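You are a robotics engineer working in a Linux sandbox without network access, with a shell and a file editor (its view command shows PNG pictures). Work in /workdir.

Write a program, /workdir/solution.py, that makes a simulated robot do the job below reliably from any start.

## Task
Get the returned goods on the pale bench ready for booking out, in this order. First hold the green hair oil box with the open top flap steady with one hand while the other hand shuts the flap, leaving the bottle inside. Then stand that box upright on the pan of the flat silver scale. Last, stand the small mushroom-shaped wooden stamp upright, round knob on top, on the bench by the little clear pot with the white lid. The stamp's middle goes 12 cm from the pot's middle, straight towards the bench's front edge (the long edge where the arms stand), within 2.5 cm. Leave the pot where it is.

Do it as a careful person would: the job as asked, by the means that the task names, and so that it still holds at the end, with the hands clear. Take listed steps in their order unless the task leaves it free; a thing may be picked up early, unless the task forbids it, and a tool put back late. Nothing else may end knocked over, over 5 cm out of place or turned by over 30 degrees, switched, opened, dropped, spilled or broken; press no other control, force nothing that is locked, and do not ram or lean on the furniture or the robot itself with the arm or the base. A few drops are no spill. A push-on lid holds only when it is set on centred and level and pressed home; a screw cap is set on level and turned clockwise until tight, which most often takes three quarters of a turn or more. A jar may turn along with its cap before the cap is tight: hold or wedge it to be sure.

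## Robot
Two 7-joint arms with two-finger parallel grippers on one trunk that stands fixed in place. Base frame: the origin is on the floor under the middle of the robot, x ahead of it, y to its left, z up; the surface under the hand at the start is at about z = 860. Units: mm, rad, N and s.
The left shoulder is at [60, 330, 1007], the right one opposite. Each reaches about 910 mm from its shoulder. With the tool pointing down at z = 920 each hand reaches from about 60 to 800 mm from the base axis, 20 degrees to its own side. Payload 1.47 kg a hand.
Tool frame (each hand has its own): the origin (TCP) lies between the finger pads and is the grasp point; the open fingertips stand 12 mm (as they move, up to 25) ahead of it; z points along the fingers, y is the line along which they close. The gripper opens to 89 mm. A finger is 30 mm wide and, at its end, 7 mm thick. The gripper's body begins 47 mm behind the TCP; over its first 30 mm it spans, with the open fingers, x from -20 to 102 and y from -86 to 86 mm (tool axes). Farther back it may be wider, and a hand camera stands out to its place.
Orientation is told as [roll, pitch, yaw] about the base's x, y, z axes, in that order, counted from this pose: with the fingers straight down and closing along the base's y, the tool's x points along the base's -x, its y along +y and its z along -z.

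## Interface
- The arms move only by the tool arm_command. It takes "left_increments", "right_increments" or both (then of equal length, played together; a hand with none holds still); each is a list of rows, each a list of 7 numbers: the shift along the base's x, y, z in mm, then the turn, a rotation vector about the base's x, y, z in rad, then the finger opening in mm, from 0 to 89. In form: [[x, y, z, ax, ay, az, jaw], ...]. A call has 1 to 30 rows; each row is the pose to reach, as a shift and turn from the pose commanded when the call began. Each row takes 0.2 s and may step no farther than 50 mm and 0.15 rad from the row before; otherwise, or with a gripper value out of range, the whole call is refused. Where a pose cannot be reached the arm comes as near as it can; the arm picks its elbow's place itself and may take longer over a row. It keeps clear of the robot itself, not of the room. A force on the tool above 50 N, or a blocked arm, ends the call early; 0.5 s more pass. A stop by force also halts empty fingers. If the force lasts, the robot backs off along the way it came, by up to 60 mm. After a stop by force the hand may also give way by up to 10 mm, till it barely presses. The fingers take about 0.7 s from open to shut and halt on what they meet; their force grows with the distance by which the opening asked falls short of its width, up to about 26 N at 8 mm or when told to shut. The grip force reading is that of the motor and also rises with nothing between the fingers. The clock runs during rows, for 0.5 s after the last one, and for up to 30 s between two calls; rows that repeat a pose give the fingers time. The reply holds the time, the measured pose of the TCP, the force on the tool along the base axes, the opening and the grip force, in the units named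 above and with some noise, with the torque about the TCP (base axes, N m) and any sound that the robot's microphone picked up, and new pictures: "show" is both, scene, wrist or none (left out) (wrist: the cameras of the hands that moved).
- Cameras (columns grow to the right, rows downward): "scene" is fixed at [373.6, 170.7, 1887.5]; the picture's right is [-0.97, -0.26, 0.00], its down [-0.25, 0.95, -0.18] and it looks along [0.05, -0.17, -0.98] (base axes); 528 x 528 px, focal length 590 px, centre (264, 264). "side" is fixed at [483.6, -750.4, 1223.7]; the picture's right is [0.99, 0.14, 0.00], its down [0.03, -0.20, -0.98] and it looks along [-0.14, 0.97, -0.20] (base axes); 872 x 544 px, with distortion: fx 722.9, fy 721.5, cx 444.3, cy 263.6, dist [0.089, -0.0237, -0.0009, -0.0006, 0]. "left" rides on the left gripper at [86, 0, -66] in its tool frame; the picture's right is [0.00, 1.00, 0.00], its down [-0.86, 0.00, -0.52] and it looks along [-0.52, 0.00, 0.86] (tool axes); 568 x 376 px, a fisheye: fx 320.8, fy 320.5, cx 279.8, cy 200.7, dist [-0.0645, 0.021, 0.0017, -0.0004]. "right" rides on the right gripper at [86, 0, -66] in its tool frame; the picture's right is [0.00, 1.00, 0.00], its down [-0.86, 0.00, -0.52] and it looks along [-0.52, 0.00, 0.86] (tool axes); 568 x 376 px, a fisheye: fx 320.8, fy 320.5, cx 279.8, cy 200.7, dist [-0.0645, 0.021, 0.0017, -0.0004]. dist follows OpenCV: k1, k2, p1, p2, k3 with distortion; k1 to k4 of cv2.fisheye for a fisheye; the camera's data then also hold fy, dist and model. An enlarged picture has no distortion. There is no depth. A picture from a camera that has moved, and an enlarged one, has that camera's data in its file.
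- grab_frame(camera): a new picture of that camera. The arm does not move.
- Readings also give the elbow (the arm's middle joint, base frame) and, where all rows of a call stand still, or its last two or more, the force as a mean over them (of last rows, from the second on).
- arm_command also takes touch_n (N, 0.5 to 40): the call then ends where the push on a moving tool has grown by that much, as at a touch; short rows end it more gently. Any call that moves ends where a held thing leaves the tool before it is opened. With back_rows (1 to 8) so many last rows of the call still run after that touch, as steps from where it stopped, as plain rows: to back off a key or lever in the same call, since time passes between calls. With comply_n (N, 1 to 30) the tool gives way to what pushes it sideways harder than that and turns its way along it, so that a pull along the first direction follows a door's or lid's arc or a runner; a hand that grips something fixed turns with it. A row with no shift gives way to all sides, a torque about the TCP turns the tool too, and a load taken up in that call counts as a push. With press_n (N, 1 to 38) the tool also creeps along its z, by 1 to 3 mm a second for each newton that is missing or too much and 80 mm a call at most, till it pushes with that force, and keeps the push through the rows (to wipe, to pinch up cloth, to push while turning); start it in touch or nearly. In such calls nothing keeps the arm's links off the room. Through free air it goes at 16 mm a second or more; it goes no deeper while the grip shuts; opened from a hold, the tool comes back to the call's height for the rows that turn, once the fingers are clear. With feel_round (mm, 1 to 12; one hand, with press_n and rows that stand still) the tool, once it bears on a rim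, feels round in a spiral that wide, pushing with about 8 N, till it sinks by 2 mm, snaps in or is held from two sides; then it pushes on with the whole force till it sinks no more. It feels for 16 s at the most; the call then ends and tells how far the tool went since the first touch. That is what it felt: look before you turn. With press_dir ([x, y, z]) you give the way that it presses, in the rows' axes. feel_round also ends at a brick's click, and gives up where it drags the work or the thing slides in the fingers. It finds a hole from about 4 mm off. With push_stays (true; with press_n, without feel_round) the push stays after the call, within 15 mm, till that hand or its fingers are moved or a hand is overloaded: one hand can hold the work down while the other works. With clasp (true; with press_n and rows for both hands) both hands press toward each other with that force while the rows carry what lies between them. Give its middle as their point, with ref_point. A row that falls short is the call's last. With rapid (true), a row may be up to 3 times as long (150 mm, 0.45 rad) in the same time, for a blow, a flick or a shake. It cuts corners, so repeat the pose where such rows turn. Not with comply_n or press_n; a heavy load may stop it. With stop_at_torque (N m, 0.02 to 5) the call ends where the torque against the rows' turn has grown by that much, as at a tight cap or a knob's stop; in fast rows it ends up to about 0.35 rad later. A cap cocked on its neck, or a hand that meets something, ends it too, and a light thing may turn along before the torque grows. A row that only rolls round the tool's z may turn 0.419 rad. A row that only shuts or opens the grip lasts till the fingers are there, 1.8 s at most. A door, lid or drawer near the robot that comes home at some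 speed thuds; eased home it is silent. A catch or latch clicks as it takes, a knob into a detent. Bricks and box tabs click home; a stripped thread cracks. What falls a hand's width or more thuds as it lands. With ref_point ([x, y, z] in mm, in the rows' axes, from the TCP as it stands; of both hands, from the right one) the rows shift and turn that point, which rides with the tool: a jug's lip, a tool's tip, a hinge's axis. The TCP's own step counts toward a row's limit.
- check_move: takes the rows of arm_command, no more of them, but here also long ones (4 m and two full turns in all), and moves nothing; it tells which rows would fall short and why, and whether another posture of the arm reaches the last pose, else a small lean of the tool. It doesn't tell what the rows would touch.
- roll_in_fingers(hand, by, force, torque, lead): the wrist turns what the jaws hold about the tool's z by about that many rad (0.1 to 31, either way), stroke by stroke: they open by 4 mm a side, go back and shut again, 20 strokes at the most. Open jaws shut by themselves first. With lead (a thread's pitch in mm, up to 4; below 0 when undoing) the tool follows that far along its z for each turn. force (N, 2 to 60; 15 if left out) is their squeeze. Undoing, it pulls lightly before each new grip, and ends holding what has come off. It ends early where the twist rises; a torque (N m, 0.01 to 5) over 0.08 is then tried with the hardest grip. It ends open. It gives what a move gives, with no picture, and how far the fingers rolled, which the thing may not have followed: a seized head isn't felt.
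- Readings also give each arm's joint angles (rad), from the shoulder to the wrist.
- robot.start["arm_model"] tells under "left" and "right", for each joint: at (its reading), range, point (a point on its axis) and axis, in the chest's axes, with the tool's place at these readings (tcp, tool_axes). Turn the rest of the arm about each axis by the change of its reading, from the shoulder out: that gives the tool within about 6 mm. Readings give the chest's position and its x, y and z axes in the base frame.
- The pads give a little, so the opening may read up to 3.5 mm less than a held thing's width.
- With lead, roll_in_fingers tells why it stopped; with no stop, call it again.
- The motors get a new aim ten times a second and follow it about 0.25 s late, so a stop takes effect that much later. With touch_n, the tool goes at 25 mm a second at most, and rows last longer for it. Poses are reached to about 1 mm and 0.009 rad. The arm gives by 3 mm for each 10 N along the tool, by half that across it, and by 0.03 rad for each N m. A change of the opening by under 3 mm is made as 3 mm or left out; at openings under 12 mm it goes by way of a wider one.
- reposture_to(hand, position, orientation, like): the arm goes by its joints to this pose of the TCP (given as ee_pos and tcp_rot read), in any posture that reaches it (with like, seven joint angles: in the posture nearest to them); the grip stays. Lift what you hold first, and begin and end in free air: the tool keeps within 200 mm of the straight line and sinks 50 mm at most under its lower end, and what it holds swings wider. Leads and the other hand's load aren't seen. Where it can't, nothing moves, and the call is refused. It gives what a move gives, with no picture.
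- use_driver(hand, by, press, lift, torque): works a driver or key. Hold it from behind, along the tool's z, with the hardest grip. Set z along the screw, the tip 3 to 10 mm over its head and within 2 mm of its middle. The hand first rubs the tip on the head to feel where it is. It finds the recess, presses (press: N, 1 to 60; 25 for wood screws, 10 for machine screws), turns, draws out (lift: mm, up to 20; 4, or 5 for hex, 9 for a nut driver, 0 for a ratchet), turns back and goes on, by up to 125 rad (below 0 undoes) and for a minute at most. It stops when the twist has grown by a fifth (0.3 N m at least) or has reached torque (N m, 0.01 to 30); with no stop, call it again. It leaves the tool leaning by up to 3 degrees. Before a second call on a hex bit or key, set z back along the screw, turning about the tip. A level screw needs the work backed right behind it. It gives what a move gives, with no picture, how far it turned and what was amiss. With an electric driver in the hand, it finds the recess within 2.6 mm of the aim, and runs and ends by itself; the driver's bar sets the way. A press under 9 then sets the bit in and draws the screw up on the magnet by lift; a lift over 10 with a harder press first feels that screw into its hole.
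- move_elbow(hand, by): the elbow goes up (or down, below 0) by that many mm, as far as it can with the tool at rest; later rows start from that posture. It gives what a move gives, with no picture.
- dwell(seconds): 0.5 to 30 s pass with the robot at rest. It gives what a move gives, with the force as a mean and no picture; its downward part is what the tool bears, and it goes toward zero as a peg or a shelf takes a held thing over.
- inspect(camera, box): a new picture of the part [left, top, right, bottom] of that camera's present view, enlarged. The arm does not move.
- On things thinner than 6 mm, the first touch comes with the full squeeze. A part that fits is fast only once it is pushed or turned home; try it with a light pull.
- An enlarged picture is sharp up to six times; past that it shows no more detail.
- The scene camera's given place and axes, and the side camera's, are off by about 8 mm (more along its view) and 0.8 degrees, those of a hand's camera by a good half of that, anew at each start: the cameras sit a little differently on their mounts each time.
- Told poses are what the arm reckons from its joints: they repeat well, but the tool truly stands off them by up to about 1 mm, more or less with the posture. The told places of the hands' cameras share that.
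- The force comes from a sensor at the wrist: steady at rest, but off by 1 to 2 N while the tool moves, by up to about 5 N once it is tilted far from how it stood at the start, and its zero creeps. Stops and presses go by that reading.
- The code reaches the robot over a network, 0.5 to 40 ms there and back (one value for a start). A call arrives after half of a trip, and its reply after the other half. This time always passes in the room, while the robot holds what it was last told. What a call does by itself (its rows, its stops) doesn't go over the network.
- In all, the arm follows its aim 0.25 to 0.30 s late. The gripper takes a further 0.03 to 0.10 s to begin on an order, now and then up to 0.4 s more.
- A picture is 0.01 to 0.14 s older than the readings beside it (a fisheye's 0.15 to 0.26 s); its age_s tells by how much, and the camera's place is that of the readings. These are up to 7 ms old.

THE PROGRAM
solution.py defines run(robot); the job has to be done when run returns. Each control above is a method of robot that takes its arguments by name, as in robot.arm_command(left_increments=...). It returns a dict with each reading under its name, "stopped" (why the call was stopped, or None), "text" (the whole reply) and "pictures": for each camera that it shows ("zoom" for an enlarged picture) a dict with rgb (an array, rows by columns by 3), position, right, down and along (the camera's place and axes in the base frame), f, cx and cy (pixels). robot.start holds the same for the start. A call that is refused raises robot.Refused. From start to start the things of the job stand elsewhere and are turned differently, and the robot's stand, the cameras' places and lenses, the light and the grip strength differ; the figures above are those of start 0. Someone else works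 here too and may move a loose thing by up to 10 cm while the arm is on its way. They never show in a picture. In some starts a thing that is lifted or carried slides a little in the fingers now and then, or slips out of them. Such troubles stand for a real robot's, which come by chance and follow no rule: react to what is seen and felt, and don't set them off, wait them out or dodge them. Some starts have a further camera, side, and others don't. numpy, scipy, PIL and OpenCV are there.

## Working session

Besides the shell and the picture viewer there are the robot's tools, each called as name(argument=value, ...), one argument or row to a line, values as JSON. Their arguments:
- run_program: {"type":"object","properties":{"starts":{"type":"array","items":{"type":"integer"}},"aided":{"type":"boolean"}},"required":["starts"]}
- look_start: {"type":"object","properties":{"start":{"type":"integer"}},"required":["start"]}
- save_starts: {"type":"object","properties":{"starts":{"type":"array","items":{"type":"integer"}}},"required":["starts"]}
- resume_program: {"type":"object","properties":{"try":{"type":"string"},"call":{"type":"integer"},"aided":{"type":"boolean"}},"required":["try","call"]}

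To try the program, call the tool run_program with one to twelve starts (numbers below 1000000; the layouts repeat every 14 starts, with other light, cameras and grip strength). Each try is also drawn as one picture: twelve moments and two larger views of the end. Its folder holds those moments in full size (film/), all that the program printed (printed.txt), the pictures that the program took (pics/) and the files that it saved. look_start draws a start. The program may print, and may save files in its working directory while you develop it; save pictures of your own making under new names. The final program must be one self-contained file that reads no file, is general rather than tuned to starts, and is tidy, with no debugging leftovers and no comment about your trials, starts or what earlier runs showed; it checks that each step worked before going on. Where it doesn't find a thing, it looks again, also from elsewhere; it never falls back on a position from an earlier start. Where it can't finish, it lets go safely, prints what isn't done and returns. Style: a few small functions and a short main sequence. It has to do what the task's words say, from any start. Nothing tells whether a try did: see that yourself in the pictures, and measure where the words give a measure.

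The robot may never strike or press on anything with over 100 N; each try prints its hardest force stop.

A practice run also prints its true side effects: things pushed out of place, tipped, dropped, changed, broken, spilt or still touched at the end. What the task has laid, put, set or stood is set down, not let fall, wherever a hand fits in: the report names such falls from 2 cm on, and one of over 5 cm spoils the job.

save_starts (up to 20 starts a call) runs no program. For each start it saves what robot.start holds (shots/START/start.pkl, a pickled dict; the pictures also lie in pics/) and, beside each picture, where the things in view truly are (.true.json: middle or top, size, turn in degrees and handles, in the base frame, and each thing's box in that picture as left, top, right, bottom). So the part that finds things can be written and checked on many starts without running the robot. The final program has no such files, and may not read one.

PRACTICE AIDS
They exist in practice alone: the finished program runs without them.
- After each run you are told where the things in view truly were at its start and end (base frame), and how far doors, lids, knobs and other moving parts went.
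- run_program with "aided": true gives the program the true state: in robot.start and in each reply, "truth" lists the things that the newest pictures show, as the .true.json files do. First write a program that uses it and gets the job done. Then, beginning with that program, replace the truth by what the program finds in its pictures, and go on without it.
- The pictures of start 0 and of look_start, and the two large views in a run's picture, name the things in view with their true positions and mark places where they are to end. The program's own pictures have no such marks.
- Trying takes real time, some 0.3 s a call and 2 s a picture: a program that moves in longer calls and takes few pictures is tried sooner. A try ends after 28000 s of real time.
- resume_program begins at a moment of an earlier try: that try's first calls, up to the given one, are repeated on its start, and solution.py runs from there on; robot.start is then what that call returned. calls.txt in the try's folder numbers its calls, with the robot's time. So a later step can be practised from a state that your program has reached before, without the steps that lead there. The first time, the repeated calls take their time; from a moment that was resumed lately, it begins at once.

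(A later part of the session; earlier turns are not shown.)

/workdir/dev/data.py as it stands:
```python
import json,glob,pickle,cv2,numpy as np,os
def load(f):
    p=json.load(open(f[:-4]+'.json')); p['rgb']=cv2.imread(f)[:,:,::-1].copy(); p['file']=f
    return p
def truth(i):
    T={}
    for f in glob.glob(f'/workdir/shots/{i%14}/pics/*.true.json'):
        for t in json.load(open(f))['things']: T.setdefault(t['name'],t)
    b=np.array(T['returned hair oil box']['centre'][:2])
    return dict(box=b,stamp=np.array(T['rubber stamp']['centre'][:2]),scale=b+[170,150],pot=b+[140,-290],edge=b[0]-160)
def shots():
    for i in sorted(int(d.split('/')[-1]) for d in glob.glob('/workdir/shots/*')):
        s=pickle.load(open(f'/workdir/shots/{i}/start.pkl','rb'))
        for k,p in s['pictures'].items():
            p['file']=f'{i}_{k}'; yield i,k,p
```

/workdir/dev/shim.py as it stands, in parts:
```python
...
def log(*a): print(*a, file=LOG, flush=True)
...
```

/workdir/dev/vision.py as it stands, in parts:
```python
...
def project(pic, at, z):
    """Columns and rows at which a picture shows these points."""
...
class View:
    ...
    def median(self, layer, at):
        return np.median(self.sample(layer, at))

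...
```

run_program(
  starts=[110,121],
  aided=true,
)

```text
start 110: the program ran to its end; ended at 241 s after 150 calls; force stops 0; side effects: none; picture: runs/014_start110/film.png
truly, at the start (base frame, mm): returned hair oil box middle [460.0, 100.0, 936.0], turned 0.0 degrees; hair oil box flap middle [460.0, 126.0, 1037.0], turned to 100.0 degrees (shut 0.0, open 160.0); check scale pan top [648.0, 250.0, 878.0], turned -90.0 degrees; rubber stamp middle [715.0, 109.0, 899.0], turned -90.0 degrees; bench front strip top [420.0, -50.0, 860.0], turned -90.0 degrees; hair oil flask middle [460.0, 100.0, 933.0], turned 0.0 degrees; sample pot lid middle [600.0, -190.0, 897.0], turned -90.0 degrees; sample pot middle [600.0, -190.0, 880.0], turned -90.0 degrees; check scale tare button middle [544.0, 195.0, 879.0], slid to -0.0 (shut 0.0, open 2.0)
truly, at the end (base frame, mm): returned hair oil box middle [652.0, 249.0, 954.0], turned -20.0 degrees; hair oil box flap middle [651.0, 247.0, 1030.0], turned to -0.0 degrees (shut 0.0, open 160.0); check scale pan top [648.0, 250.0, 878.0], turned -90.0 degrees; rubber stamp middle [479.0, -192.0, 899.0], turned -90.0 degrees; bench front strip top [420.0, -50.0, 860.0], turned -90.0 degrees; check scale tare button middle [544.0, 195.0, 879.0], slid to -0.0 (shut 0.0, open 2.0); hair oil flask middle [652.0, 248.0, 951.0], turned -21.0 degrees; sample pot lid middle [600.0, -190.0, 897.0], turned -90.0 degrees; sample pot middle [600.0, -190.0, 880.0], turned -90.0 degrees; return slip card middle [490.0, 500.0, 860.0], turned -90.0 degrees; check scale middle [630.0, 250.0, 869.0], turned -90.0 degrees
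truly, parts that move: hair oil box flap turns from 0 (shut) to 160 (open) degrees: 100 at the start, -0 to 100 on the way, -0 at the end; check scale tare button slides from 0 (shut) to 2 (open) mm: -0 at the start, -0 to -0 on the way, -0 at the end; copper brown shampoo bottle pump slides from 0 (shut) to 8 (open) mm: -0 at the start, -0 to -0 on the way, -0 at the end; slate blue tester bottle pump slides from 0 (shut) to 8 (open) mm: -0 at the start, -0 to -0 on the way, -0 at the end; green print key slides from 0 (shut) to 4 (open) mm: -0 at the start, -0 to -0 on the way, -0 at the end; ticket roll lid turns from 0 (shut) to 105 (open) degrees: -0 at the start, -0 to -0 on the way, -0 at the end; ticket station power switch turns from -8 (shut) to 8 (open) degrees: 8 at the start, 8 to 8 on the way, 8 at the end
shut_ weigh place  done

start 121: the program ran to its end; ended at 179 s after 137 calls; force stops 0; side effects: none; picture: runs/014_start121/film.png
truly, at the start (base frame, mm): returned hair oil box middle [410.0, 100.0, 936.0], turned 0.0 degrees; hair oil box flap middle [410.0, 126.0, 1037.0], turned to 100.0 degrees (shut 0.0, open 160.0); check scale pan top [598.0, 250.0, 878.0], turned -90.0 degrees; rubber stamp middle [720.0, 208.0, 899.0], turned -90.0 degrees; bench front strip top [370.0, -50.0, 860.0], turned -90.0 degrees; hair oil flask middle [410.0, 100.0, 933.0], turned 0.0 degrees; check scale tare button middle [494.0, 195.0, 879.0], slid to -0.0 (shut 0.0, open 2.0); sample pot lid middle [550.0, -190.0, 897.0], turned -90.0 degrees; sample pot middle [550.0, -190.0, 880.0], turned -90.0 degrees
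truly, at the end (base frame, mm): returned hair oil box middle [600.0, 247.0, 954.0], turned -26.0 degrees; hair oil box flap middle [599.0, 245.0, 1030.0], turned to -0.0 degrees (shut 0.0, open 160.0); check scale pan top [598.0, 250.0, 878.0], turned -90.0 degrees; rubber stamp middle [720.0, 208.0, 899.0], turned -90.0 degrees; bench front strip top [370.0, -50.0, 860.0], turned -90.0 degrees; hair oil flask middle [600.0, 247.0, 951.0], turned -25.0 degrees; check scale tare button middle [494.0, 195.0, 879.0], slid to -0.0 (shut 0.0, open 2.0); sample pot lid middle [550.0, -190.0, 897.0], turned -90.0 degrees; sample pot middle [550.0, -190.0, 880.0], turned -90.0 degrees; check scale middle [580.0, 250.0, 869.0], turned -90.0 degrees; return slip card middle [440.0, 500.0, 860.0], turned -90.0 degrees; old yellow offer ticket middle [580.0, 420.0, 860.0], turned -102.0 degrees
truly, parts that move: hair oil box flap turns from 0 (shut) to 160 (open) degrees: 100 at the start, -0 to 100 on the way, -0 at the end; check scale tare button slides from 0 (shut) to 2 (open) mm: -0 at the start, -0 to -0 on the way, -0 at the end; copper brown shampoo bottle pump slides from 0 (shut) to 8 (open) mm: -0 at the start, -0 to -0 on the way, -0 at the end; slate blue tester bottle pump slides from 0 (shut) to 8 (open) mm: -0 at the start, -0 to -0 on the way, -0 at the end; green print key slides from 0 (shut) to 4 (open) mm: -0 at the start, -0 to -0 on the way, -0 at the end; ticket roll lid turns from 0 (shut) to 105 (open) degrees: -0 at the start, -0 to -0 on the way, -0 at the end; ticket station power switch turns from -8 (shut) to 8 (open) degrees: 8 at the start, 8 to 8 on the way, 8 at the end
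shut_ weigh place Not done no hand has the room and the reach to take the stamp
```

```bash
cd /workdir && cat > dev/lg.py <<'E'
import sys,re
pat=sys.argv[2] if len(sys.argv)>2 else '.'
for l in open(sys.argv[1]+'/log.txt'):
    if re.search(pat,l):
        l=re.sub(r'np\.float64\((.*?)\)',r'\1',l); l=re.sub(r'\.0\b','',l); l=l.replace(', ',',').replace("{'show': 'wrist'}",'pic').replace("'touch_n': ",'t').replace('stopped in row ','').replace('the force on the tool changed by as much as was asked','force').replace('returned hair oil ','').replace('hair oil box ','')
        print(re.sub(r' +',' ',l.strip())[:150])
E
python3 dev/lg.py runs/014_start110 'SEE|STEP|STOP'; python3 dev/lg.py runs/014_start110 | awk '/STEP weigh/,/STEP place/' | grep -E "^l" | grep -v "t3" | sed -n 8,30p
```

```text
SEE find_edge r 400 cam [532,-258,1840] ('1.00',300,0,-180,None,860)
SEE find_pot r 400 cam [532,-258,1840] ('0.83',608,-196,0,None,860)
SEE find_pot r 130 cam [608,-196,1222] ('0.87',600,-194,0,None,860)
SEE find_stamp r 400 cam [532,-258,1840] ('0.81',724,102,-8,'upright',860)
SEE find_stamp r 130 cam [724,102,1222] ('0.92',716,105,0,'upright',860)
SEE find_scale r 400 cam [532,-258,1840] ('0.81',638,240,0,None,860)
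SEE find_scale r 130 cam [638,241,1221] ('0.86',628,250,0,None,860)
SEE find_box r 400 cam [532,-258,1840] ('0.79',468,90,-3,'open',860)
SEE find_box r 130 cam [468,90,1221] ('0.89',458,102,-3,'open',860)
STEP shut_flap
SEE find_box r 50 cam [458,102,1221] ('0.89',458,100,-3,'open',860)
SEE find_box r 50 cam [458,102,1221] ('0.90',458,100,-3,'open',860)
SEE find_box r 50 cam [458,102,1221] ('0.89',458,102,0,'open',860)
l 68.4 [458,94,1029.5,0,0] j 0 at [458,94.4,1037.4] F [-0.2,0.9,0.9] w 0 14.9 {t6} STOP 16 (left hand): force; the thud
SEE find_pot r 130 cam [601,-194,1222] ('0.83',600,-194,0,None,860)
SEE find_stamp r 130 cam [716,106,1221] ('0.86',715,104,176,'upright',860)
SEE find_scale r 130 cam [628,250,1221] ('0.86',628,250,0,None,860)
SEE find_box r 130 cam [458,102,1222] ('0.77',454,102,-177,'shut',860)
STEP weigh_box
SEE find_box r 50 cam [540,107,1186] ('0.81',454,100,-177,'shut',860)
SEE find_box r 50 cam [540,104,1173] ('0.82',454,100,-177,'shut',860)
SEE find_box r 50 cam [540,105,1113] ('0.56',450,100,-177,'shut',860)
l 157.8 [646,250,976,-0.35,0] j 39 at [645.8,249.7,1005.2] F [0.1,0.4,-1.6] w 43.9 10 {t3} STOP 10 (left hand): force; the
SEE find_pot r 130 cam [600,-193,1221] ('0.84',598,-194,0,None,860)
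SEE find_stamp r 130 cam [716,106,1222] ('0.87',716,105,176,'upright',860)
SEE find_scale r 130 cam [628,250,1222] ('0.85',628,250,0,None,860)
SEE find_box r 130 cam [647,251,1221] ('0.74',650,248,-18,'shut',878)
STEP place_stamp
SEE find_stamp r 50 cam [666,64,1221] ('0.85',717,105,176,'upright',860)
SEE find_stamp r 50 cam [698,91,1122] ('0.88',716,105,176,'upright',860)
SEE find_stamp r 50 cam [722,111,1070] ('0.91',715,106,0,'upright',860)
r 222.5 [478,-194,890,0.69,0.55] j 26 at [478,-193.7,917.7] F [-0.3,0.2,0.2] w 30.2 19.8 {t3} STOP 10 (right hand): force; the
SEE find_pot r 130 cam [598,-193,1222] ('0.86',600,-194,0,None,860)
SEE find_stamp r 130 cam [478,-194,1221] ('0.86',479,-195,-176,'upright',860)
SEE find_scale r 130 cam [629,251,1220] ('0.85',628,250,0,None,860)
SEE find_box r 130 cam [650,250,1221] ('0.68',648,248,159,'shut',878)
STEP None
l 106.8 [450,100,1047,0.05,0] j 80 at [450,100.2,1046.6] F [0.21,0.17,0.23] w 79.6 0
l 112.8 [450,100,987,0.05,0] j 39 at [450.5,100.1,987] F [0.33,0.55,0.88] w 44.3 10.1
l 114.1 [450,100,1003,0.05,0] j 39 at [449.7,100.2,1002.8] F [0.2,0.5,-2.1] w 43.9 9.6
l 115.9 [450,100,1003,0.05,0] j 39 at [449.7,100.1,1002.6] F [0.26,0.3,-1.65] w 43.9 10.7
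l 120.8 [450,100,1003,-1.29,0] j 39 at [449.8,99.7,1002.3] F [0.36,0.46,-1.68] w 43.9 10
l 123.3 [472.57,106.43,1003,-1.29,0] j 39 at [472.6,106.3,1002.4] F [0.14,0.28,-1.7] w 43.9 9.9
l 125.9 [495.14,112.86,1003,-1.29,0] j 39 at [495.3,112.8,1002.4] F [0.03,0.29,-1.84] w 43.9 10.4
l 128.6 [517.71,119.29,1021,-1.29,0] j 39 at [517.2,119.8,1020.6] F [0.18,0.3,-1.64] w 43.9 10.5
l 131.1 [540.29,125.71,1021,-1.29,0] j 39 at [540,125.5,1020.4] F [-0.03,0.14,-1.68] w 43.9 10.4
l 133.7 [562.86,132.14,1021,-1.29,0] j 39 at [562.8,132.1,1020.9] F [-0.26,0.23,-1.71] w 43.9 9.3
l 136.2 [585.43,138.57,1021,-1.29,0] j 39 at [585.4,138.5,1020.9] F [0.08,0.58,-1.64] w 43.9 10.1
l 138.7 [608,145,1021,-1.29,0] j 39 at [608,145.2,1020.5] F [0.07,0.37,-1.51] w 43.9 10.2
l 142.7 [608,145,1021,-0.35,0] j 39 at [608.1,144.7,1020.8] F [0.2,0.21,-1.6] w 43.9 10.3
l 145.2 [615.6,166,1021,-0.35,0] j 39 at [615.4,165.6,1020.8] F [0.03,0.15,-1.79] w 43.9 9.9
l 147.7 [623.2,187,1021,-0.35,0] j 39 at [623.3,186.4,1020.4] F [0.09,0.16,-1.79] w 43.9 10.2
l 150.3 [630.8,208,1021,-0.35,0] j 39 at [631.1,207.8,1020.5] F [-0.09,0.14,-1.51] w 43.9 10.2
l 152.8 [638.4,229,1021,-0.35,0] j 39 at [638.4,228.8,1020.3] F [0.19,0.28,-1.42] w 43.9 10.5
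l 155.3 [646,250,1021,-0.35,0] j 39 at [645.7,249.6,1020.7] F [0.04,0.12,-1.66] w 43.9 10.1
l 159.2 [645.8,249.7,1005.2,-0.35,0] j 48 at [645.8,249.8,1005.3] F [0.1,0.5,0.3] w 47.5 0.1
l 160.1 [645.8,249.7,1005.2,-0.35,0] j 73 at [645.8,249.9,1005.3] F [0.04,0.16,0.32] w 72.4 0.1
l 162.1 [645.8,249.7,1120,-0.35,0] j 73 at [645.6,250.2,1120] F [0.1,0.3,0] w 72.4 0.1
l 164.5 [350,290,1200,-0.2,0.55] j 89 at [350.1,289.9,1200] F [0.4,-1,-0.3] w 88.6 0
l 179.6 [589.06,255.48,1120,-0.14,0.55] j 89 at [588.5,255.3,1120.4] F [0.3,-1.1,-0.1] w 88.6 0.1
```

View /workdir/runs/014_start110/film.png

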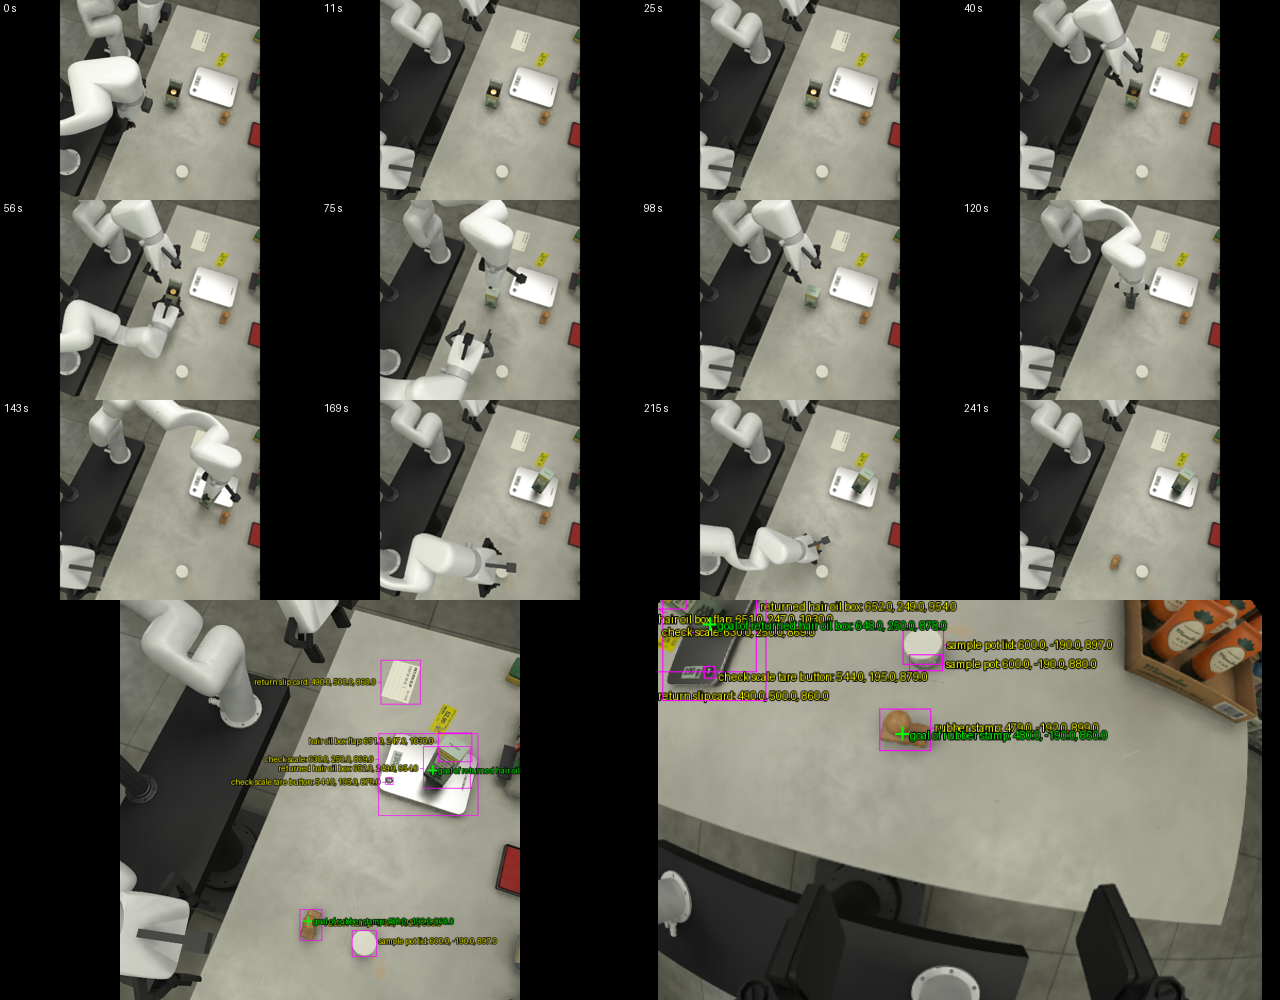

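```bash
cd /workdir && cat > /tmp/c.py <<'E'
import sys,time; sys.path[:0]=['/workdir/dev','/workdir']
from data import *; import vision; from vision import *
from scipy.optimize import least_squares
CAM=np.array([[0,1,0],[-.857,0,-.515],[-.515,0,.857]])
def corners(pic):
    grey=cv2.GaussianBlur(np.float32(pic['rgb'].mean(2)),(0,0),1)
    rows,cols=np.nonzero(grey<0.55*np.median(grey))
    tp=dict(pic,position=[86,0,-66],right=CAM[0],down=CAM[1],along=CAM[2])
    P=np.array([15+44.4j,15-44.4j,-15+44.4j,-15-44.4j]); D=np.array([-.6-1j,.6-1j,-1-.2j,1-.2j])
    c,r=project(tp,P,12); out=[]; px=cols+1j*rows
    for e,d in zip(c+1j*r,D):
        n=px[abs(px-e)<35]
        if not len(n): return None
        k=(n/d).real*abs(d); out.append(n[k>k.max()-1.5].mean())
    return np.array(out),c+1j*r
for d in sorted(glob.glob('/workdir/runs/01[34]_*')):
    for cam in ('left','right'):
        R=[]
        for f in sorted(glob.glob(d+f'/pics/*_{cam}.png')):
            p=load(f)
            if p['along'][2]<-.99 and p['position'][2]>1200:
                m=corners(p)
                if m: R.append(m[0]-m[1])
        R=np.array(R); med=np.median(R.real,0)+1j*np.median(R.imag,0)
        print(d[-12:],cam,len(R),np.round(med,1),'dev',np.round(abs(R-med).max(1))[:12].astype(int))
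E
python3 /tmp/c.py
```

```text
013_start120 left 13 [ -9.  -1.7j   0.9 -1.7j -33.9 +4.6j  -1. -11.7j] dev [25 13  0 32  0  1  1  2  2  1  1  1]
013_start120 right 4 [16.9-1.9j -4.1-2.j  14. -5.9j -2.1-5.j ] dev [1 1 3 2]
013_start121 left 13 [-23.2-23.5j   3.1+13.3j -33.  +8.5j   3.8 +5.5j] dev [51 51 60 60  2  2  1  2  2  1  1  1]
013_start121 right 1 [-2.7 +7.8j  2.3+10.6j -1.7 -0.7j  2.1 +0.7j] dev [0]
013_start122 left 13 [ -5.5-15.9j   0.5-15.6j -34.2 -0.4j  -1. -23.4j] dev [28 13  1  1  1  1  1  1  1  0  0  1]
013_start122 right 2 [-4.6 -6.3j -0.8 -8.9j -3.5-15.1j -2.4-17.j ] dev [0 0]
014_start110 left 11 [ 9.9+14.2j -8.4+15.4j  6.3 +8.1j -5.6 +9.2j] dev [ 5 38 39 39 39  1 39  1  1  1  1]
014_start110 right 9 [7.5+10.3j 3.1 +9.8j 6.4 +2.8j 3.  +1.7j] dev [ 0  1  0  1  0  1 36  0 31]
014_start121 left 10 [ 19.8 +5.3j   3.1+13.3j -12.6 +5.5j   3.7 +5.4j] dev [40 21 24 21 21 21 22 21 22 22]
014_start121 right 3 [-2.6 +7.7j  3.3+10.6j -1.7 -2.7j  2.8 +1.1j] dev [2 0 0]
```

```bash
cd /workdir && ls && ls dev runs | head -80 && cat build.sh && wc -l dev/*.py && cat dev/consts.py dev/arm.py
```

```text
build.sh
cyc.py
dev
dist.py
mkexp.py
mont.py
old
pics
runs
shots
solution.py
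start0
summ.py
tools_list.py
v
dev:
arm.py
consts.py
core0.py
data.py
exp1.py
job.py
lg.py
shim.py
t_close.py
t_shots.py
vision.py

runs:
002_start0
003_start0
004_start1
004_start2
004_start3
004_start4
004_start5
004_start9
005_start2
005_start5
006_start106
006_start107
006_start108
006_start109
006_start110
006_start111
006_start112
006_start113
007_start110
007_start112
008_start110
008_start112
008_start113
009_start110
009_start112
010_start110
011_start110
011_start112
012_start110
012_start112
013_start120
013_start121
013_start122
014_start110
014_start121
#!/bin/bash
cd /workdir/dev && cat "$@" > ../solution.py
  152 dev/arm.py
   12 dev/consts.py
   17 dev/core0.py
   15 dev/data.py
   40 dev/exp1.py
  304 dev/job.py
    6 dev/lg.py
   31 dev/shim.py
   17 dev/t_close.py
   13 dev/t_shots.py
  249 dev/vision.py
  856 total

SHOULDER = 60 + 330j
WIDE = 89.0
CLEAR = 1120.0
CAMERA = 86 + 66j
LOOK_DOWN = 0.545
FINGERTIP = 24.5
HAND_BALLS = np.array([(0, 36, 0, 16), (0, -36, 0, 16), (0, 60, -42, 22), (0, -60, -42, 22), (0, 18, -85, 38),
                       (0, -18, -85, 38), (0, 0, -140, 50), (0, 0, -200, 50), (-55, 0, -125, 28), (86, 0, -66, 24)])
WORK_CENTRE, WORK_RADIUS = 550 + 50j, 400
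BOX_GRIP = BOX_HEIGHT - 25
STAMP_OFFSET = 120


class Failure(Exception):
    """The job cannot go on."""


def pose(at, z, heading, lean):
    """A hand's pose: its fingers lean forward from straight down towards the heading, with the camera in front."""
    return np.array([at.real, at.imag, z, heading, lean])


def between(start, poses, step, turn):
    """The poses in straight steps no longer than step (mm) and turn (rad)."""
    rows = []
    for end in poses:
        change = end - start
        count = int(max(np.linalg.norm(change[:3]) / step, np.linalg.norm(change[3:]) / turn)) + 1
        rows += list(np.linspace(start, end, count + 1)[1:])
        start = end
    return rows


def backed(target, distance):
    """The pose this far back along the fingers."""
    heading, lean = target[3:]
    return target - distance * pose(np.sin(lean) * unit(heading), -np.cos(lean), 0, 0)


def way_in(target):
    """Poses that lead from the travelling height towards a pose, along the fingers."""
    far, middle, near = (backed(target, distance) for distance in (200, 120, 60))
    far[2], middle[2], near[2] = CLEAR, min(middle[2], CLEAR), min(near[2], CLEAR)
    return [far, middle, near]


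def aligned(angle, near):
    """The angle, or the angle half a turn on, that lies nearest to another."""
    return near + (angle - near + np.pi / 2) % np.pi - np.pi / 2


def attitude(pose):
    return Rotation.from_euler('yz', [pose[4], pose[3] - np.pi])


class Arm:
    """One arm, steered by poses."""

    def __init__(self, robot, name):
        self.robot, self.name, self.reply = robot, name, robot.start
        self.side = 1 if name == 'left' else -1
        self.shoulder = complex(SHOULDER.real, self.side * SHOULDER.imag)
        self.jaw, self.holding = WIDE, False
        self.take_up_pose([self.read('tcp_rot')[2] - self.side * np.pi, 0])

    def read(self, reading):
        return self.reply[f'{self.name}_{reading}']

    def take_up_pose(self, angles):
        self.pose = np.r_[self.read('ee_pos'), angles]
        self.attitude = Rotation.from_euler('xyz', self.read('tcp_rot'))

    @property
    def at(self):
        return complex(*self.pose[:2])

    def bearing(self, at):
        return np.angle(at - self.shoulder)

    def increments(self, rows):
        back = self.attitude.inv()
        return {f'{self.name}_increments': [
            np.r_[(row - self.pose)[:3], (attitude(row) * back).as_rotvec(), self.jaw].tolist() for row in rows]}

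    def reaches(self, *poses):
        return 'short' not in self.robot.check_move(**self.increments(between(self.pose, poses, 500, 1.2)))['text']

    def play(self, rows, **options):
        """Run the rows; False if something stopped them."""
        for first in range(0, len(rows), 30):
            batch = rows[first:first + 30]
            self.reply = self.robot.arm_command(**self.increments(batch), **options)
            self.pose, self.attitude = batch[-1], attitude(batch[-1])
            if self.reply['stopped'] or np.linalg.norm(self.pose[:3] - self.read('ee_pos')) > 15:
                self.take_up_pose(batch[-1][3:])
                self.pose[3:] = min(batch, key=lambda row: (attitude(row) * self.attitude.inv()).magnitude())[3:]
                return False
        return True

    def move(self, *poses, step=40):
        if not self.play(between(self.pose, poses, step, 0.12)):
            raise Failure(f'the {self.name} arm was stopped on its way')

    def feel(self, *poses, force=3, step=5):
        """Move gently; False if the hand touched something or lost its load first."""
        return self.play(between(self.pose, poses, step, 0.08), touch_n=force)

    def height(self, z):
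        return pose(self.at, z, *self.pose[3:])

    def grip(self, opening):
        """Set the fingers; True if something between them keeps them from that opening."""
        self.jaw = opening
        self.play([self.pose])
        self.holding = self.read('width') > opening + 2
        return self.holding

    def load(self):
        """The downward pull on the hand at rest."""
        self.play([self.pose] * 2)
        return -self.read('mean force')[2]

    def picture(self):
        self.play([self.pose], show='wrist')
        return self.reply['pictures'][self.name]

    def set_down(self):
        """Lower what the hand holds until it rests on something, let go of it and back out."""
        if self.holding:
            self.feel(self.height(max(self.pose[2] - 45, BENCH + 30)), step=2)
        self.release()
        self.rise()

    def release(self):
        """Ease the grip first, so that the opening fingers drag nothing along."""
        self.grip(min(self.read('width') + 4, WIDE))
        self.grip(min(self.jaw + 25, WIDE))

    def rise(self):
        """Back out along the fingers to where the hand clears everything on the bench."""
        if self.pose[2] < CLEAR - 5:
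            self.move(*way_in(self.pose)[::-1], step=25)

    def park(self):
        self.rise()
        self.jaw = WIDE
        home = pose(complex(350, self.side * 290), 1200, -self.side * 0.2, LOOK_DOWN)
        if not np.allclose(home, self.pose):
            self.move(home)

    def hover(self, at, z=CLEAR):
        """Aim the camera at a place, from as nearly straight above as is in reach; False if none is."""
        self.rise()
        self.jaw = WIDE
        heading = self.bearing(at)
        for lean in LOOK_DOWN + np.array([0, 0.15, 0.3, 0.45]):
            camera = CAMERA * unit(lean)
            back = camera.real + (z + camera.imag - BENCH) * np.tan(lean - LOOK_DOWN)
            aim = pose(at - back * unit(heading), z, heading, lean)
            if self.reaches(aim):
                self.move(aim)
                return True
        return False
```

```bash
cd /workdir && cat dev/job.py dev/shim.py
```

```text
class Cell:
    """The two arms, and the things as last seen."""

    def __init__(self, robot):
        self.robot = robot
        self.left, self.right = self.arms = Arm(robot, 'left'), Arm(robot, 'right')
        self.edge = self.pot = self.stamp = self.scale = self.box = None

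    def other(self, arm):
        return self.right if arm is self.left else self.left

    def sightings(self, finder):
        """Rough finds of a thing, from one outlook after another."""
        for arm, outlook in ((None, None), (self.left, 600 + 250j), (self.right, 600 - 150j), (self.left, 400 + 50j)):
            self.right.park()
            self.left.park()
            if arm:
                arm.hover(outlook, CLEAR + 80)
            for camera in [arm.name] if arm else ['scene', 'left', 'right']:
                thing = finder(self.robot.grab_frame(camera=camera)['pictures'][camera], WORK_CENTRE, WORK_RADIUS)
                if thing:
                    yield thing

    def look_at(self, finder, thing, arm):
        """Confirm and measure a thing from above where it is thought to be."""
        for _ in range(4):
            self.other(arm).park()
            if not arm.hover(thing.at):
                arm = self.other(arm)
                continue
            aim, thing = thing.at, finder(arm.picture(), thing.at, 130)
            if not thing or abs(thing.at - aim) < 20:
                return thing
        return None

    def locate(self, finder, last, arm):
        guesses = chain([last] if last else [], self.sightings(finder))
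        return next(filter(None, (self.look_at(finder, guess, arm) for guess in guesses)), None)

    def survey(self):
        self.edge = self.edge or next(self.sightings(find_edge), None)
        self.pot = self.locate(find_pot, self.pot, self.right)
        self.stamp = self.locate(find_stamp, self.stamp, self.right)
        self.scale = self.locate(find_scale, self.scale, self.left)
        self.box = self.locate(find_box, self.box, self.left)
        if self.box:
            on_scale = self.scale and gap(self.box.at, self.scale, SCALE_LENGTH, SCALE_WIDTH) < 0
            self.box = self.box._replace(floor=PAN_TOP if on_scale else BENCH)

    @property
    def pan(self):
        return self.scale.at + PAN * self.scale.turn

    @property
    def stamp_goal(self):
        return self.pot.at + STAMP_OFFSET * self.edge.turn

    def obstacles(self):
        """What the stamp and the hand that takes it must keep clear of, as (thing, length, width, top)."""
        return [(self.box, BOX_LENGTH, BOX_WIDTH, self.box.floor + BOX_HEIGHT),
                (self.scale, SCALE_LENGTH, SCALE_WIDTH, PAN_TOP),
                (self.pot, 2 * POT_RADIUS, 2 * POT_RADIUS, BENCH + POT_HEIGHT)]


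def route(start, goal, obstacles, berth):
    """The places along the best way with one bend that keeps a berth from the obstacles."""
    spread = np.arange(-240, 241, 15)
    bends = ((start + goal) / 2 + spread + 1j * spread[:, None]).ravel()
    cost = 0.02 * abs(bends - (start + goal) / 2)
    for end in (start, goal):
        points = np.linspace(end, bends, 40)
        crowding = sum(np.maximum(berth - gap(points, *obstacle[:3]), 0) ** 2 for obstacle in obstacles)
        cost += abs(bends - end) * np.mean(1 + 0.05 * crowding, axis=0)
    return [start, bends[cost.argmin()], goal]


def room(poses, obstacles):
    """The least distance between the hand and the obstacles on a way through these poses."""
    x, y, z, heading, lean = np.array(between(poses[0], poses, 20, 0.2)).T[..., None]
    up, across, out, radius = HAND_BALLS.T
    places = x + 1j * y + unit(heading) * (up * np.cos(lean) + out * np.sin(lean) + 1j * across)
    heights = z + up * np.sin(lean) - out * np.cos(lean)
    return min((np.hypot(np.maximum(gap(places, *shape), 0), np.maximum(heights - top, 0)) - radius).min()
               for *shape, top in obstacles)


def choose(plans, obstacles):
    """Of (cost, arm, poses), the arm and poses that cost least, have room and are in reach."""
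    rated = []
    for cost, arm, poses in plans:
        poses = way_in(poses[0]) + poses + way_in(poses[-1])[::-1]
        clearance = room(poses, obstacles)
        if clearance > -5:
            rated.append((cost + max(30 - clearance, 0) / 10, arm, poses))
    for _, arm, poses in sorted(rated, key=lambda plan: plan[0]):
        if arm.reaches(*poses):
            return arm, poses[3:-3]
    raise Failure('no hand has the room and the reach to take the stamp')


def approach(arm, eye, finder, thing, grip_pose):
    """Bring a hand up to a thing, looking again at every stage. Gives the thing, or None if it has been moved."""
    for stage in range(3):
        arm.move(way_in(grip_pose(thing))[stage], step=25 if stage else 40)
        seen = finder(eye.picture(), thing.at, 50)
        turn = seen and aligned(np.angle(seen.turn / thing.turn), 0)
        if not seen or seen.state != thing.state or abs(seen.at - thing.at) > 18 or abs(turn) > 0.3:
            arm.rise()
            return None
        thing = thing._replace(at=seen.at, turn=thing.turn * unit(turn))
    arm.move(way_in(grip_pose(thing))[2])
    return thing


def hold_pose(box):
    """From the front, with the fingers on the box's narrow sides and the camera clear of its top."""
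    return pose(box.at - 13j * box.turn, box.floor + 70, np.angle(1j * box.turn), 1.31)


def flap_sweep(box, arm):
    """Poses that take the shut fingers down behind the flap and fold it forward over the opening."""
    hinge, top = 1j * box.turn, box.floor + BOX_HEIGHT + FINGERTIP
    heading = aligned(np.angle(box.turn), arm.bearing(box.at))
    arc = [(BOX_WIDTH / 2 + 8 - 33 * np.cos(angle), 1 + 33 * np.sin(angle)) for angle in np.radians(range(100, 20, -15))]
    return [pose(box.at + out * hinge, top + up, heading, 0) for out, up in [(62, CLEAR - top), (62, 25), *arc, (-8, 11)]]


def press_flap(box, arm):
    """Fold the flap down; True once the fingers feel it level with the box's top."""
    sweep, level = flap_sweep(box, arm), box.floor + BOX_HEIGHT + FINGERTIP + 1
    arm.jaw = 0
    arm.move(sweep[0])
    arm.feel(*sweep[1:], force=7)
    for force in (6, 10, 14):
        arm.feel(arm.height(level - 8), force=force, step=1)
        if abs(arm.read('ee_pos')[2] - level) < 2.5 and abs(arm.at - box.at) < BOX_WIDTH / 2:
            return True
        arm.move(arm.height(level + 12), sweep[-1], step=5)
    return False


def shut_flap(cell):
    """Hold the box with one hand while the other shuts its flap."""
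    box = cell.box
    holders = [arm for arm in sorted(cell.arms, key=lambda arm: arm.side * box.turn.real)
               if arm.reaches(*way_in(hold_pose(box)), hold_pose(box))
               and cell.other(arm).reaches(*flap_sweep(box, cell.other(arm)))]
    if not holders:
        raise Failure('the hands cannot both reach the box')
    holder, pusher = holders[0], cell.other(holders[0])
    holder.park()
    pusher.hover(box.at)
    box = approach(holder, pusher, partial(find_box, floors=[box.floor]), box, hold_pose)
    if not box:
        return
    shut = holder.feel(hold_pose(box)) and holder.grip(BOX_LENGTH - 6) and press_flap(box, pusher)
    pusher.rise()
    holder.release()
    holder.rise()
    cell.flap_pressed = shut


def take_box(arm, floor):
    """Slide the fingers down over the box's top and grip its broad faces, lightly enough not to crush it."""
    arm.feel(arm.height(floor + BOX_GRIP), step=3)
    return arm.grip(BOX_WIDTH - 6)


def box_stages(cell, arm):
    """Short steps to the pan, low over what is below, with the fingers ahead of and behind the box."""
    button = cell.scale._replace(at=cell.scale.at + TARE * cell.scale.turn)
    obstacles = [(thing, size, size) for thing, size in ((button, 18), (cell.stamp, 62), (cell.pot, 51)) if thing]
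    way, stages = route(arm.at, cell.pan, obstacles, 55), [arm.pose]
    for start, end in zip(way, way[1:]):
        heading = aligned(np.angle(1j * (end - start)), (stages[-1][3] + arm.bearing(end)) / 2)
        places = np.linspace(start, end, int(abs(end - start) / 25) + 2)
        for place, following in zip(places, np.r_[places[1:], end]):
            over_scale = min(gap(np.array([place, following]), cell.scale, SCALE_LENGTH, SCALE_WIDTH)) < 45
            stages.append(pose(place, (PAN_TOP if over_scale else BENCH) + BOX_GRIP + 16, heading, 0))
    return [arm.height(stages[1][2])] + stages[1:]


def carry_box(arm, stages, empty):
    """Go through the stages, feeling the box's weight after each and taking it again where it has slid down."""
    slips = 0
    arm.move(stages[0], step=5)
    for stage in stages:
        if not arm.feel(stage):
            return
        while arm.load() < empty + 1:
            slips += 1
            arm.grip(BOX_WIDTH + 4)
            if slips > 4 or not take_box(arm, BENCH):
                return
            arm.move(stage, step=5)


def weigh_box(cell):
    """Stand the shut box on the scale's pan."""
    arm = min(cell.arms, key=lambda arm: max(abs(at - arm.shoulder) for at in (cell.box.at, cell.pan)))
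    heading = aligned(np.angle(cell.box.turn), arm.bearing(cell.box.at))
    cell.other(arm).park()
    arm.jaw = BOX_WIDTH + 35
    box = approach(arm, arm, partial(find_box, floors=[cell.box.floor]), cell.box,
                   lambda box: pose(box.at, box.floor + BOX_GRIP, aligned(np.angle(box.turn), heading), 0))
    if not box:
        return
    empty = arm.load()
    if take_box(arm, box.floor):
        carry_box(arm, box_stages(cell, arm), empty)
    cell.box = box._replace(at=arm.at)
    arm.set_down()


def move_stamp(cell, plans):
    """Take the stamp by its knob, lead it through the poses of the best plan and set it down."""
    arm, (grip, *carry) = choose(plans, cell.obstacles())
    cell.other(arm).park()
    arm.jaw = 66

    def grip_pose(stamp):
        return grip + pose(stamp.at - cell.stamp.at, 0, 0, 0)

    stamp = approach(arm, arm, find_stamp, cell.stamp, grip_pose)
    if not stamp:
        return
    if arm.feel(grip_pose(stamp)) and arm.grip(2 * KNOB_RADIUS - 5):
        arm.feel(arm.height(carry[0][2]), *carry[1:], force=4)
    cell.stamp = stamp._replace(at=arm.at)
    arm.set_down()


def place_stamp(cell):
    """Carry the upright stamp to its place, low and along the fingers, so that it stays standing if it slips."""
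    way = route(cell.stamp.at, cell.stamp_goal, cell.obstacles(), 55)
    z, plans = BENCH + KNOB_HEIGHT - 3, []
    for arm, swing, lean in product(cell.arms, np.arange(-0.8, 0.85, 0.1), (0.55, 0.8)):
        heading = arm.bearing(cell.stamp.at) + swing
        askew = abs(np.sin(heading - np.angle(way[-1] - way[0])))
        poses = [pose(way[0], z, heading, lean)] + [pose(at, z + 14, heading, lean) for at in way]
        plans.append((askew + 0.5 * abs(swing) + lean, arm, poses))
    move_stamp(cell, plans)


def stand_stamp_up(cell):
    """Take the fallen stamp's knob from above and swing its foot down under it."""
    plans = []
    for arm, swing in product(cell.arms, np.arange(-1.4, 1.45, 0.2)):
        bearing = arm.bearing(cell.stamp.at)
        start = bearing + np.angle(cell.stamp.turn / unit(bearing))
        poses = [pose(cell.stamp.at, BENCH + KNOB_RADIUS, start, -0.15)]
        for share in np.linspace(0, 1, 6):
            tilt = 1.45 * share
            z = BENCH + KNOB_HEIGHT * np.sin(tilt) + KNOB_RADIUS * np.cos(tilt) + 12
            poses.append(pose(cell.stamp.at, z, start + share * (bearing + swing - start), tilt - 0.15))
        plans.append((abs(swing) + abs(bearing + swing - start) / 2, arm, [backed(knob, 13) for knob in poses]))
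    move_stamp(cell, plans)


def next_step(cell):
    """The first step that the last survey shows to be undone, or None."""
    def need(**things):
        for name, thing in things.items():
            if not thing:
                raise Failure(f'the {name} was not found')

    need(box=cell.box)
    if cell.box.state != 'shut' or not cell.flap_pressed:
        return shut_flap
    need(scale=cell.scale)
    if abs(cell.box.at - cell.pan) > 25:
        return weigh_box
    need(stamp=cell.stamp, pot=cell.pot, edge=cell.edge)
    if cell.stamp.state != 'upright':
        return stand_stamp_up
    return place_stamp if abs(cell.stamp.at - cell.stamp_goal) > 12 else None


def let_go(cell):
    for arm in sorted(cell.arms, key=lambda arm: arm.holding):
        try:
            if arm.holding:
                arm.set_down()
            arm.park()
        except (Failure, cell.robot.Refused) as trouble:
            print(f'The {arm.name} hand could not be moved clear: {trouble}.')


def run(robot):
    cell = Cell(robot)
    cell.flap_pressed = False
    try:
        for _ in range(14):
            cell.survey()
            step = next_step(cell)
            if not step:
                print('done')
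                break
            step(cell)
    except (Failure, robot.Refused) as trouble:
        print('Not done', trouble)
    let_go(cell)


# ---- development shim
import pickle, json
LOG = open('log.txt', 'w')
def log(*a): print(*a, file=LOG, flush=True)
TRUTH = {}
def _note(r):
    for t in r.get('truth', []):
        o = TRUTH.get(t['name'])
        k = lambda t: (t.get('centre', t.get('top')), t.get('yaw'), t.get('tilt'), t.get('now'))
        if o and k(o) != k(t) and t['name'] != 'hair oil flask': log('      *', t['name'], k(t))
        TRUTH[t['name']] = t
_play = Arm.play
def play(s, rows, **kw):
    ok = _play(s, rows, **kw); n = s.reply; h = s.name
    log(h[0], n['clock'], rows[-1].round(2).tolist(), 'j', round(s.jaw), 'at', n[h + '_ee_pos'], 'F', n.get(h + '_mean force', n[h + '_force']), 'w', n[h + '_width'], n[h + '_grasp_force'], kw or '', '' if ok else 'STOP ' + str(n['stopped'])[:90], n.get('heard') or '')
    _note(n)
    return ok
Arm.play = play
def _wrap(name):
    f = globals()[name]
    def g(pic, centre, radius, **kw):
        t = f(pic, centre, radius, **kw)
        log('   SEE', name, 'r', radius, 'cam', np.round(pic['position']).tolist(), t and ('%.2f' % t.score, round(t.at.real), round(t.at.imag), round(float(np.degrees(np.angle(t.turn)))), t.state, t.floor))
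        return t
    globals()[name] = g
for _n in ('find_box', 'find_scale', 'find_pot', 'find_stamp', 'find_edge'): _wrap(_n)
_next = next_step
def next_step(cell):
    s = _next(cell); log('STEP', s and s.__name__); print(s.__name__[:5] if s else '', end=' '); return s
```

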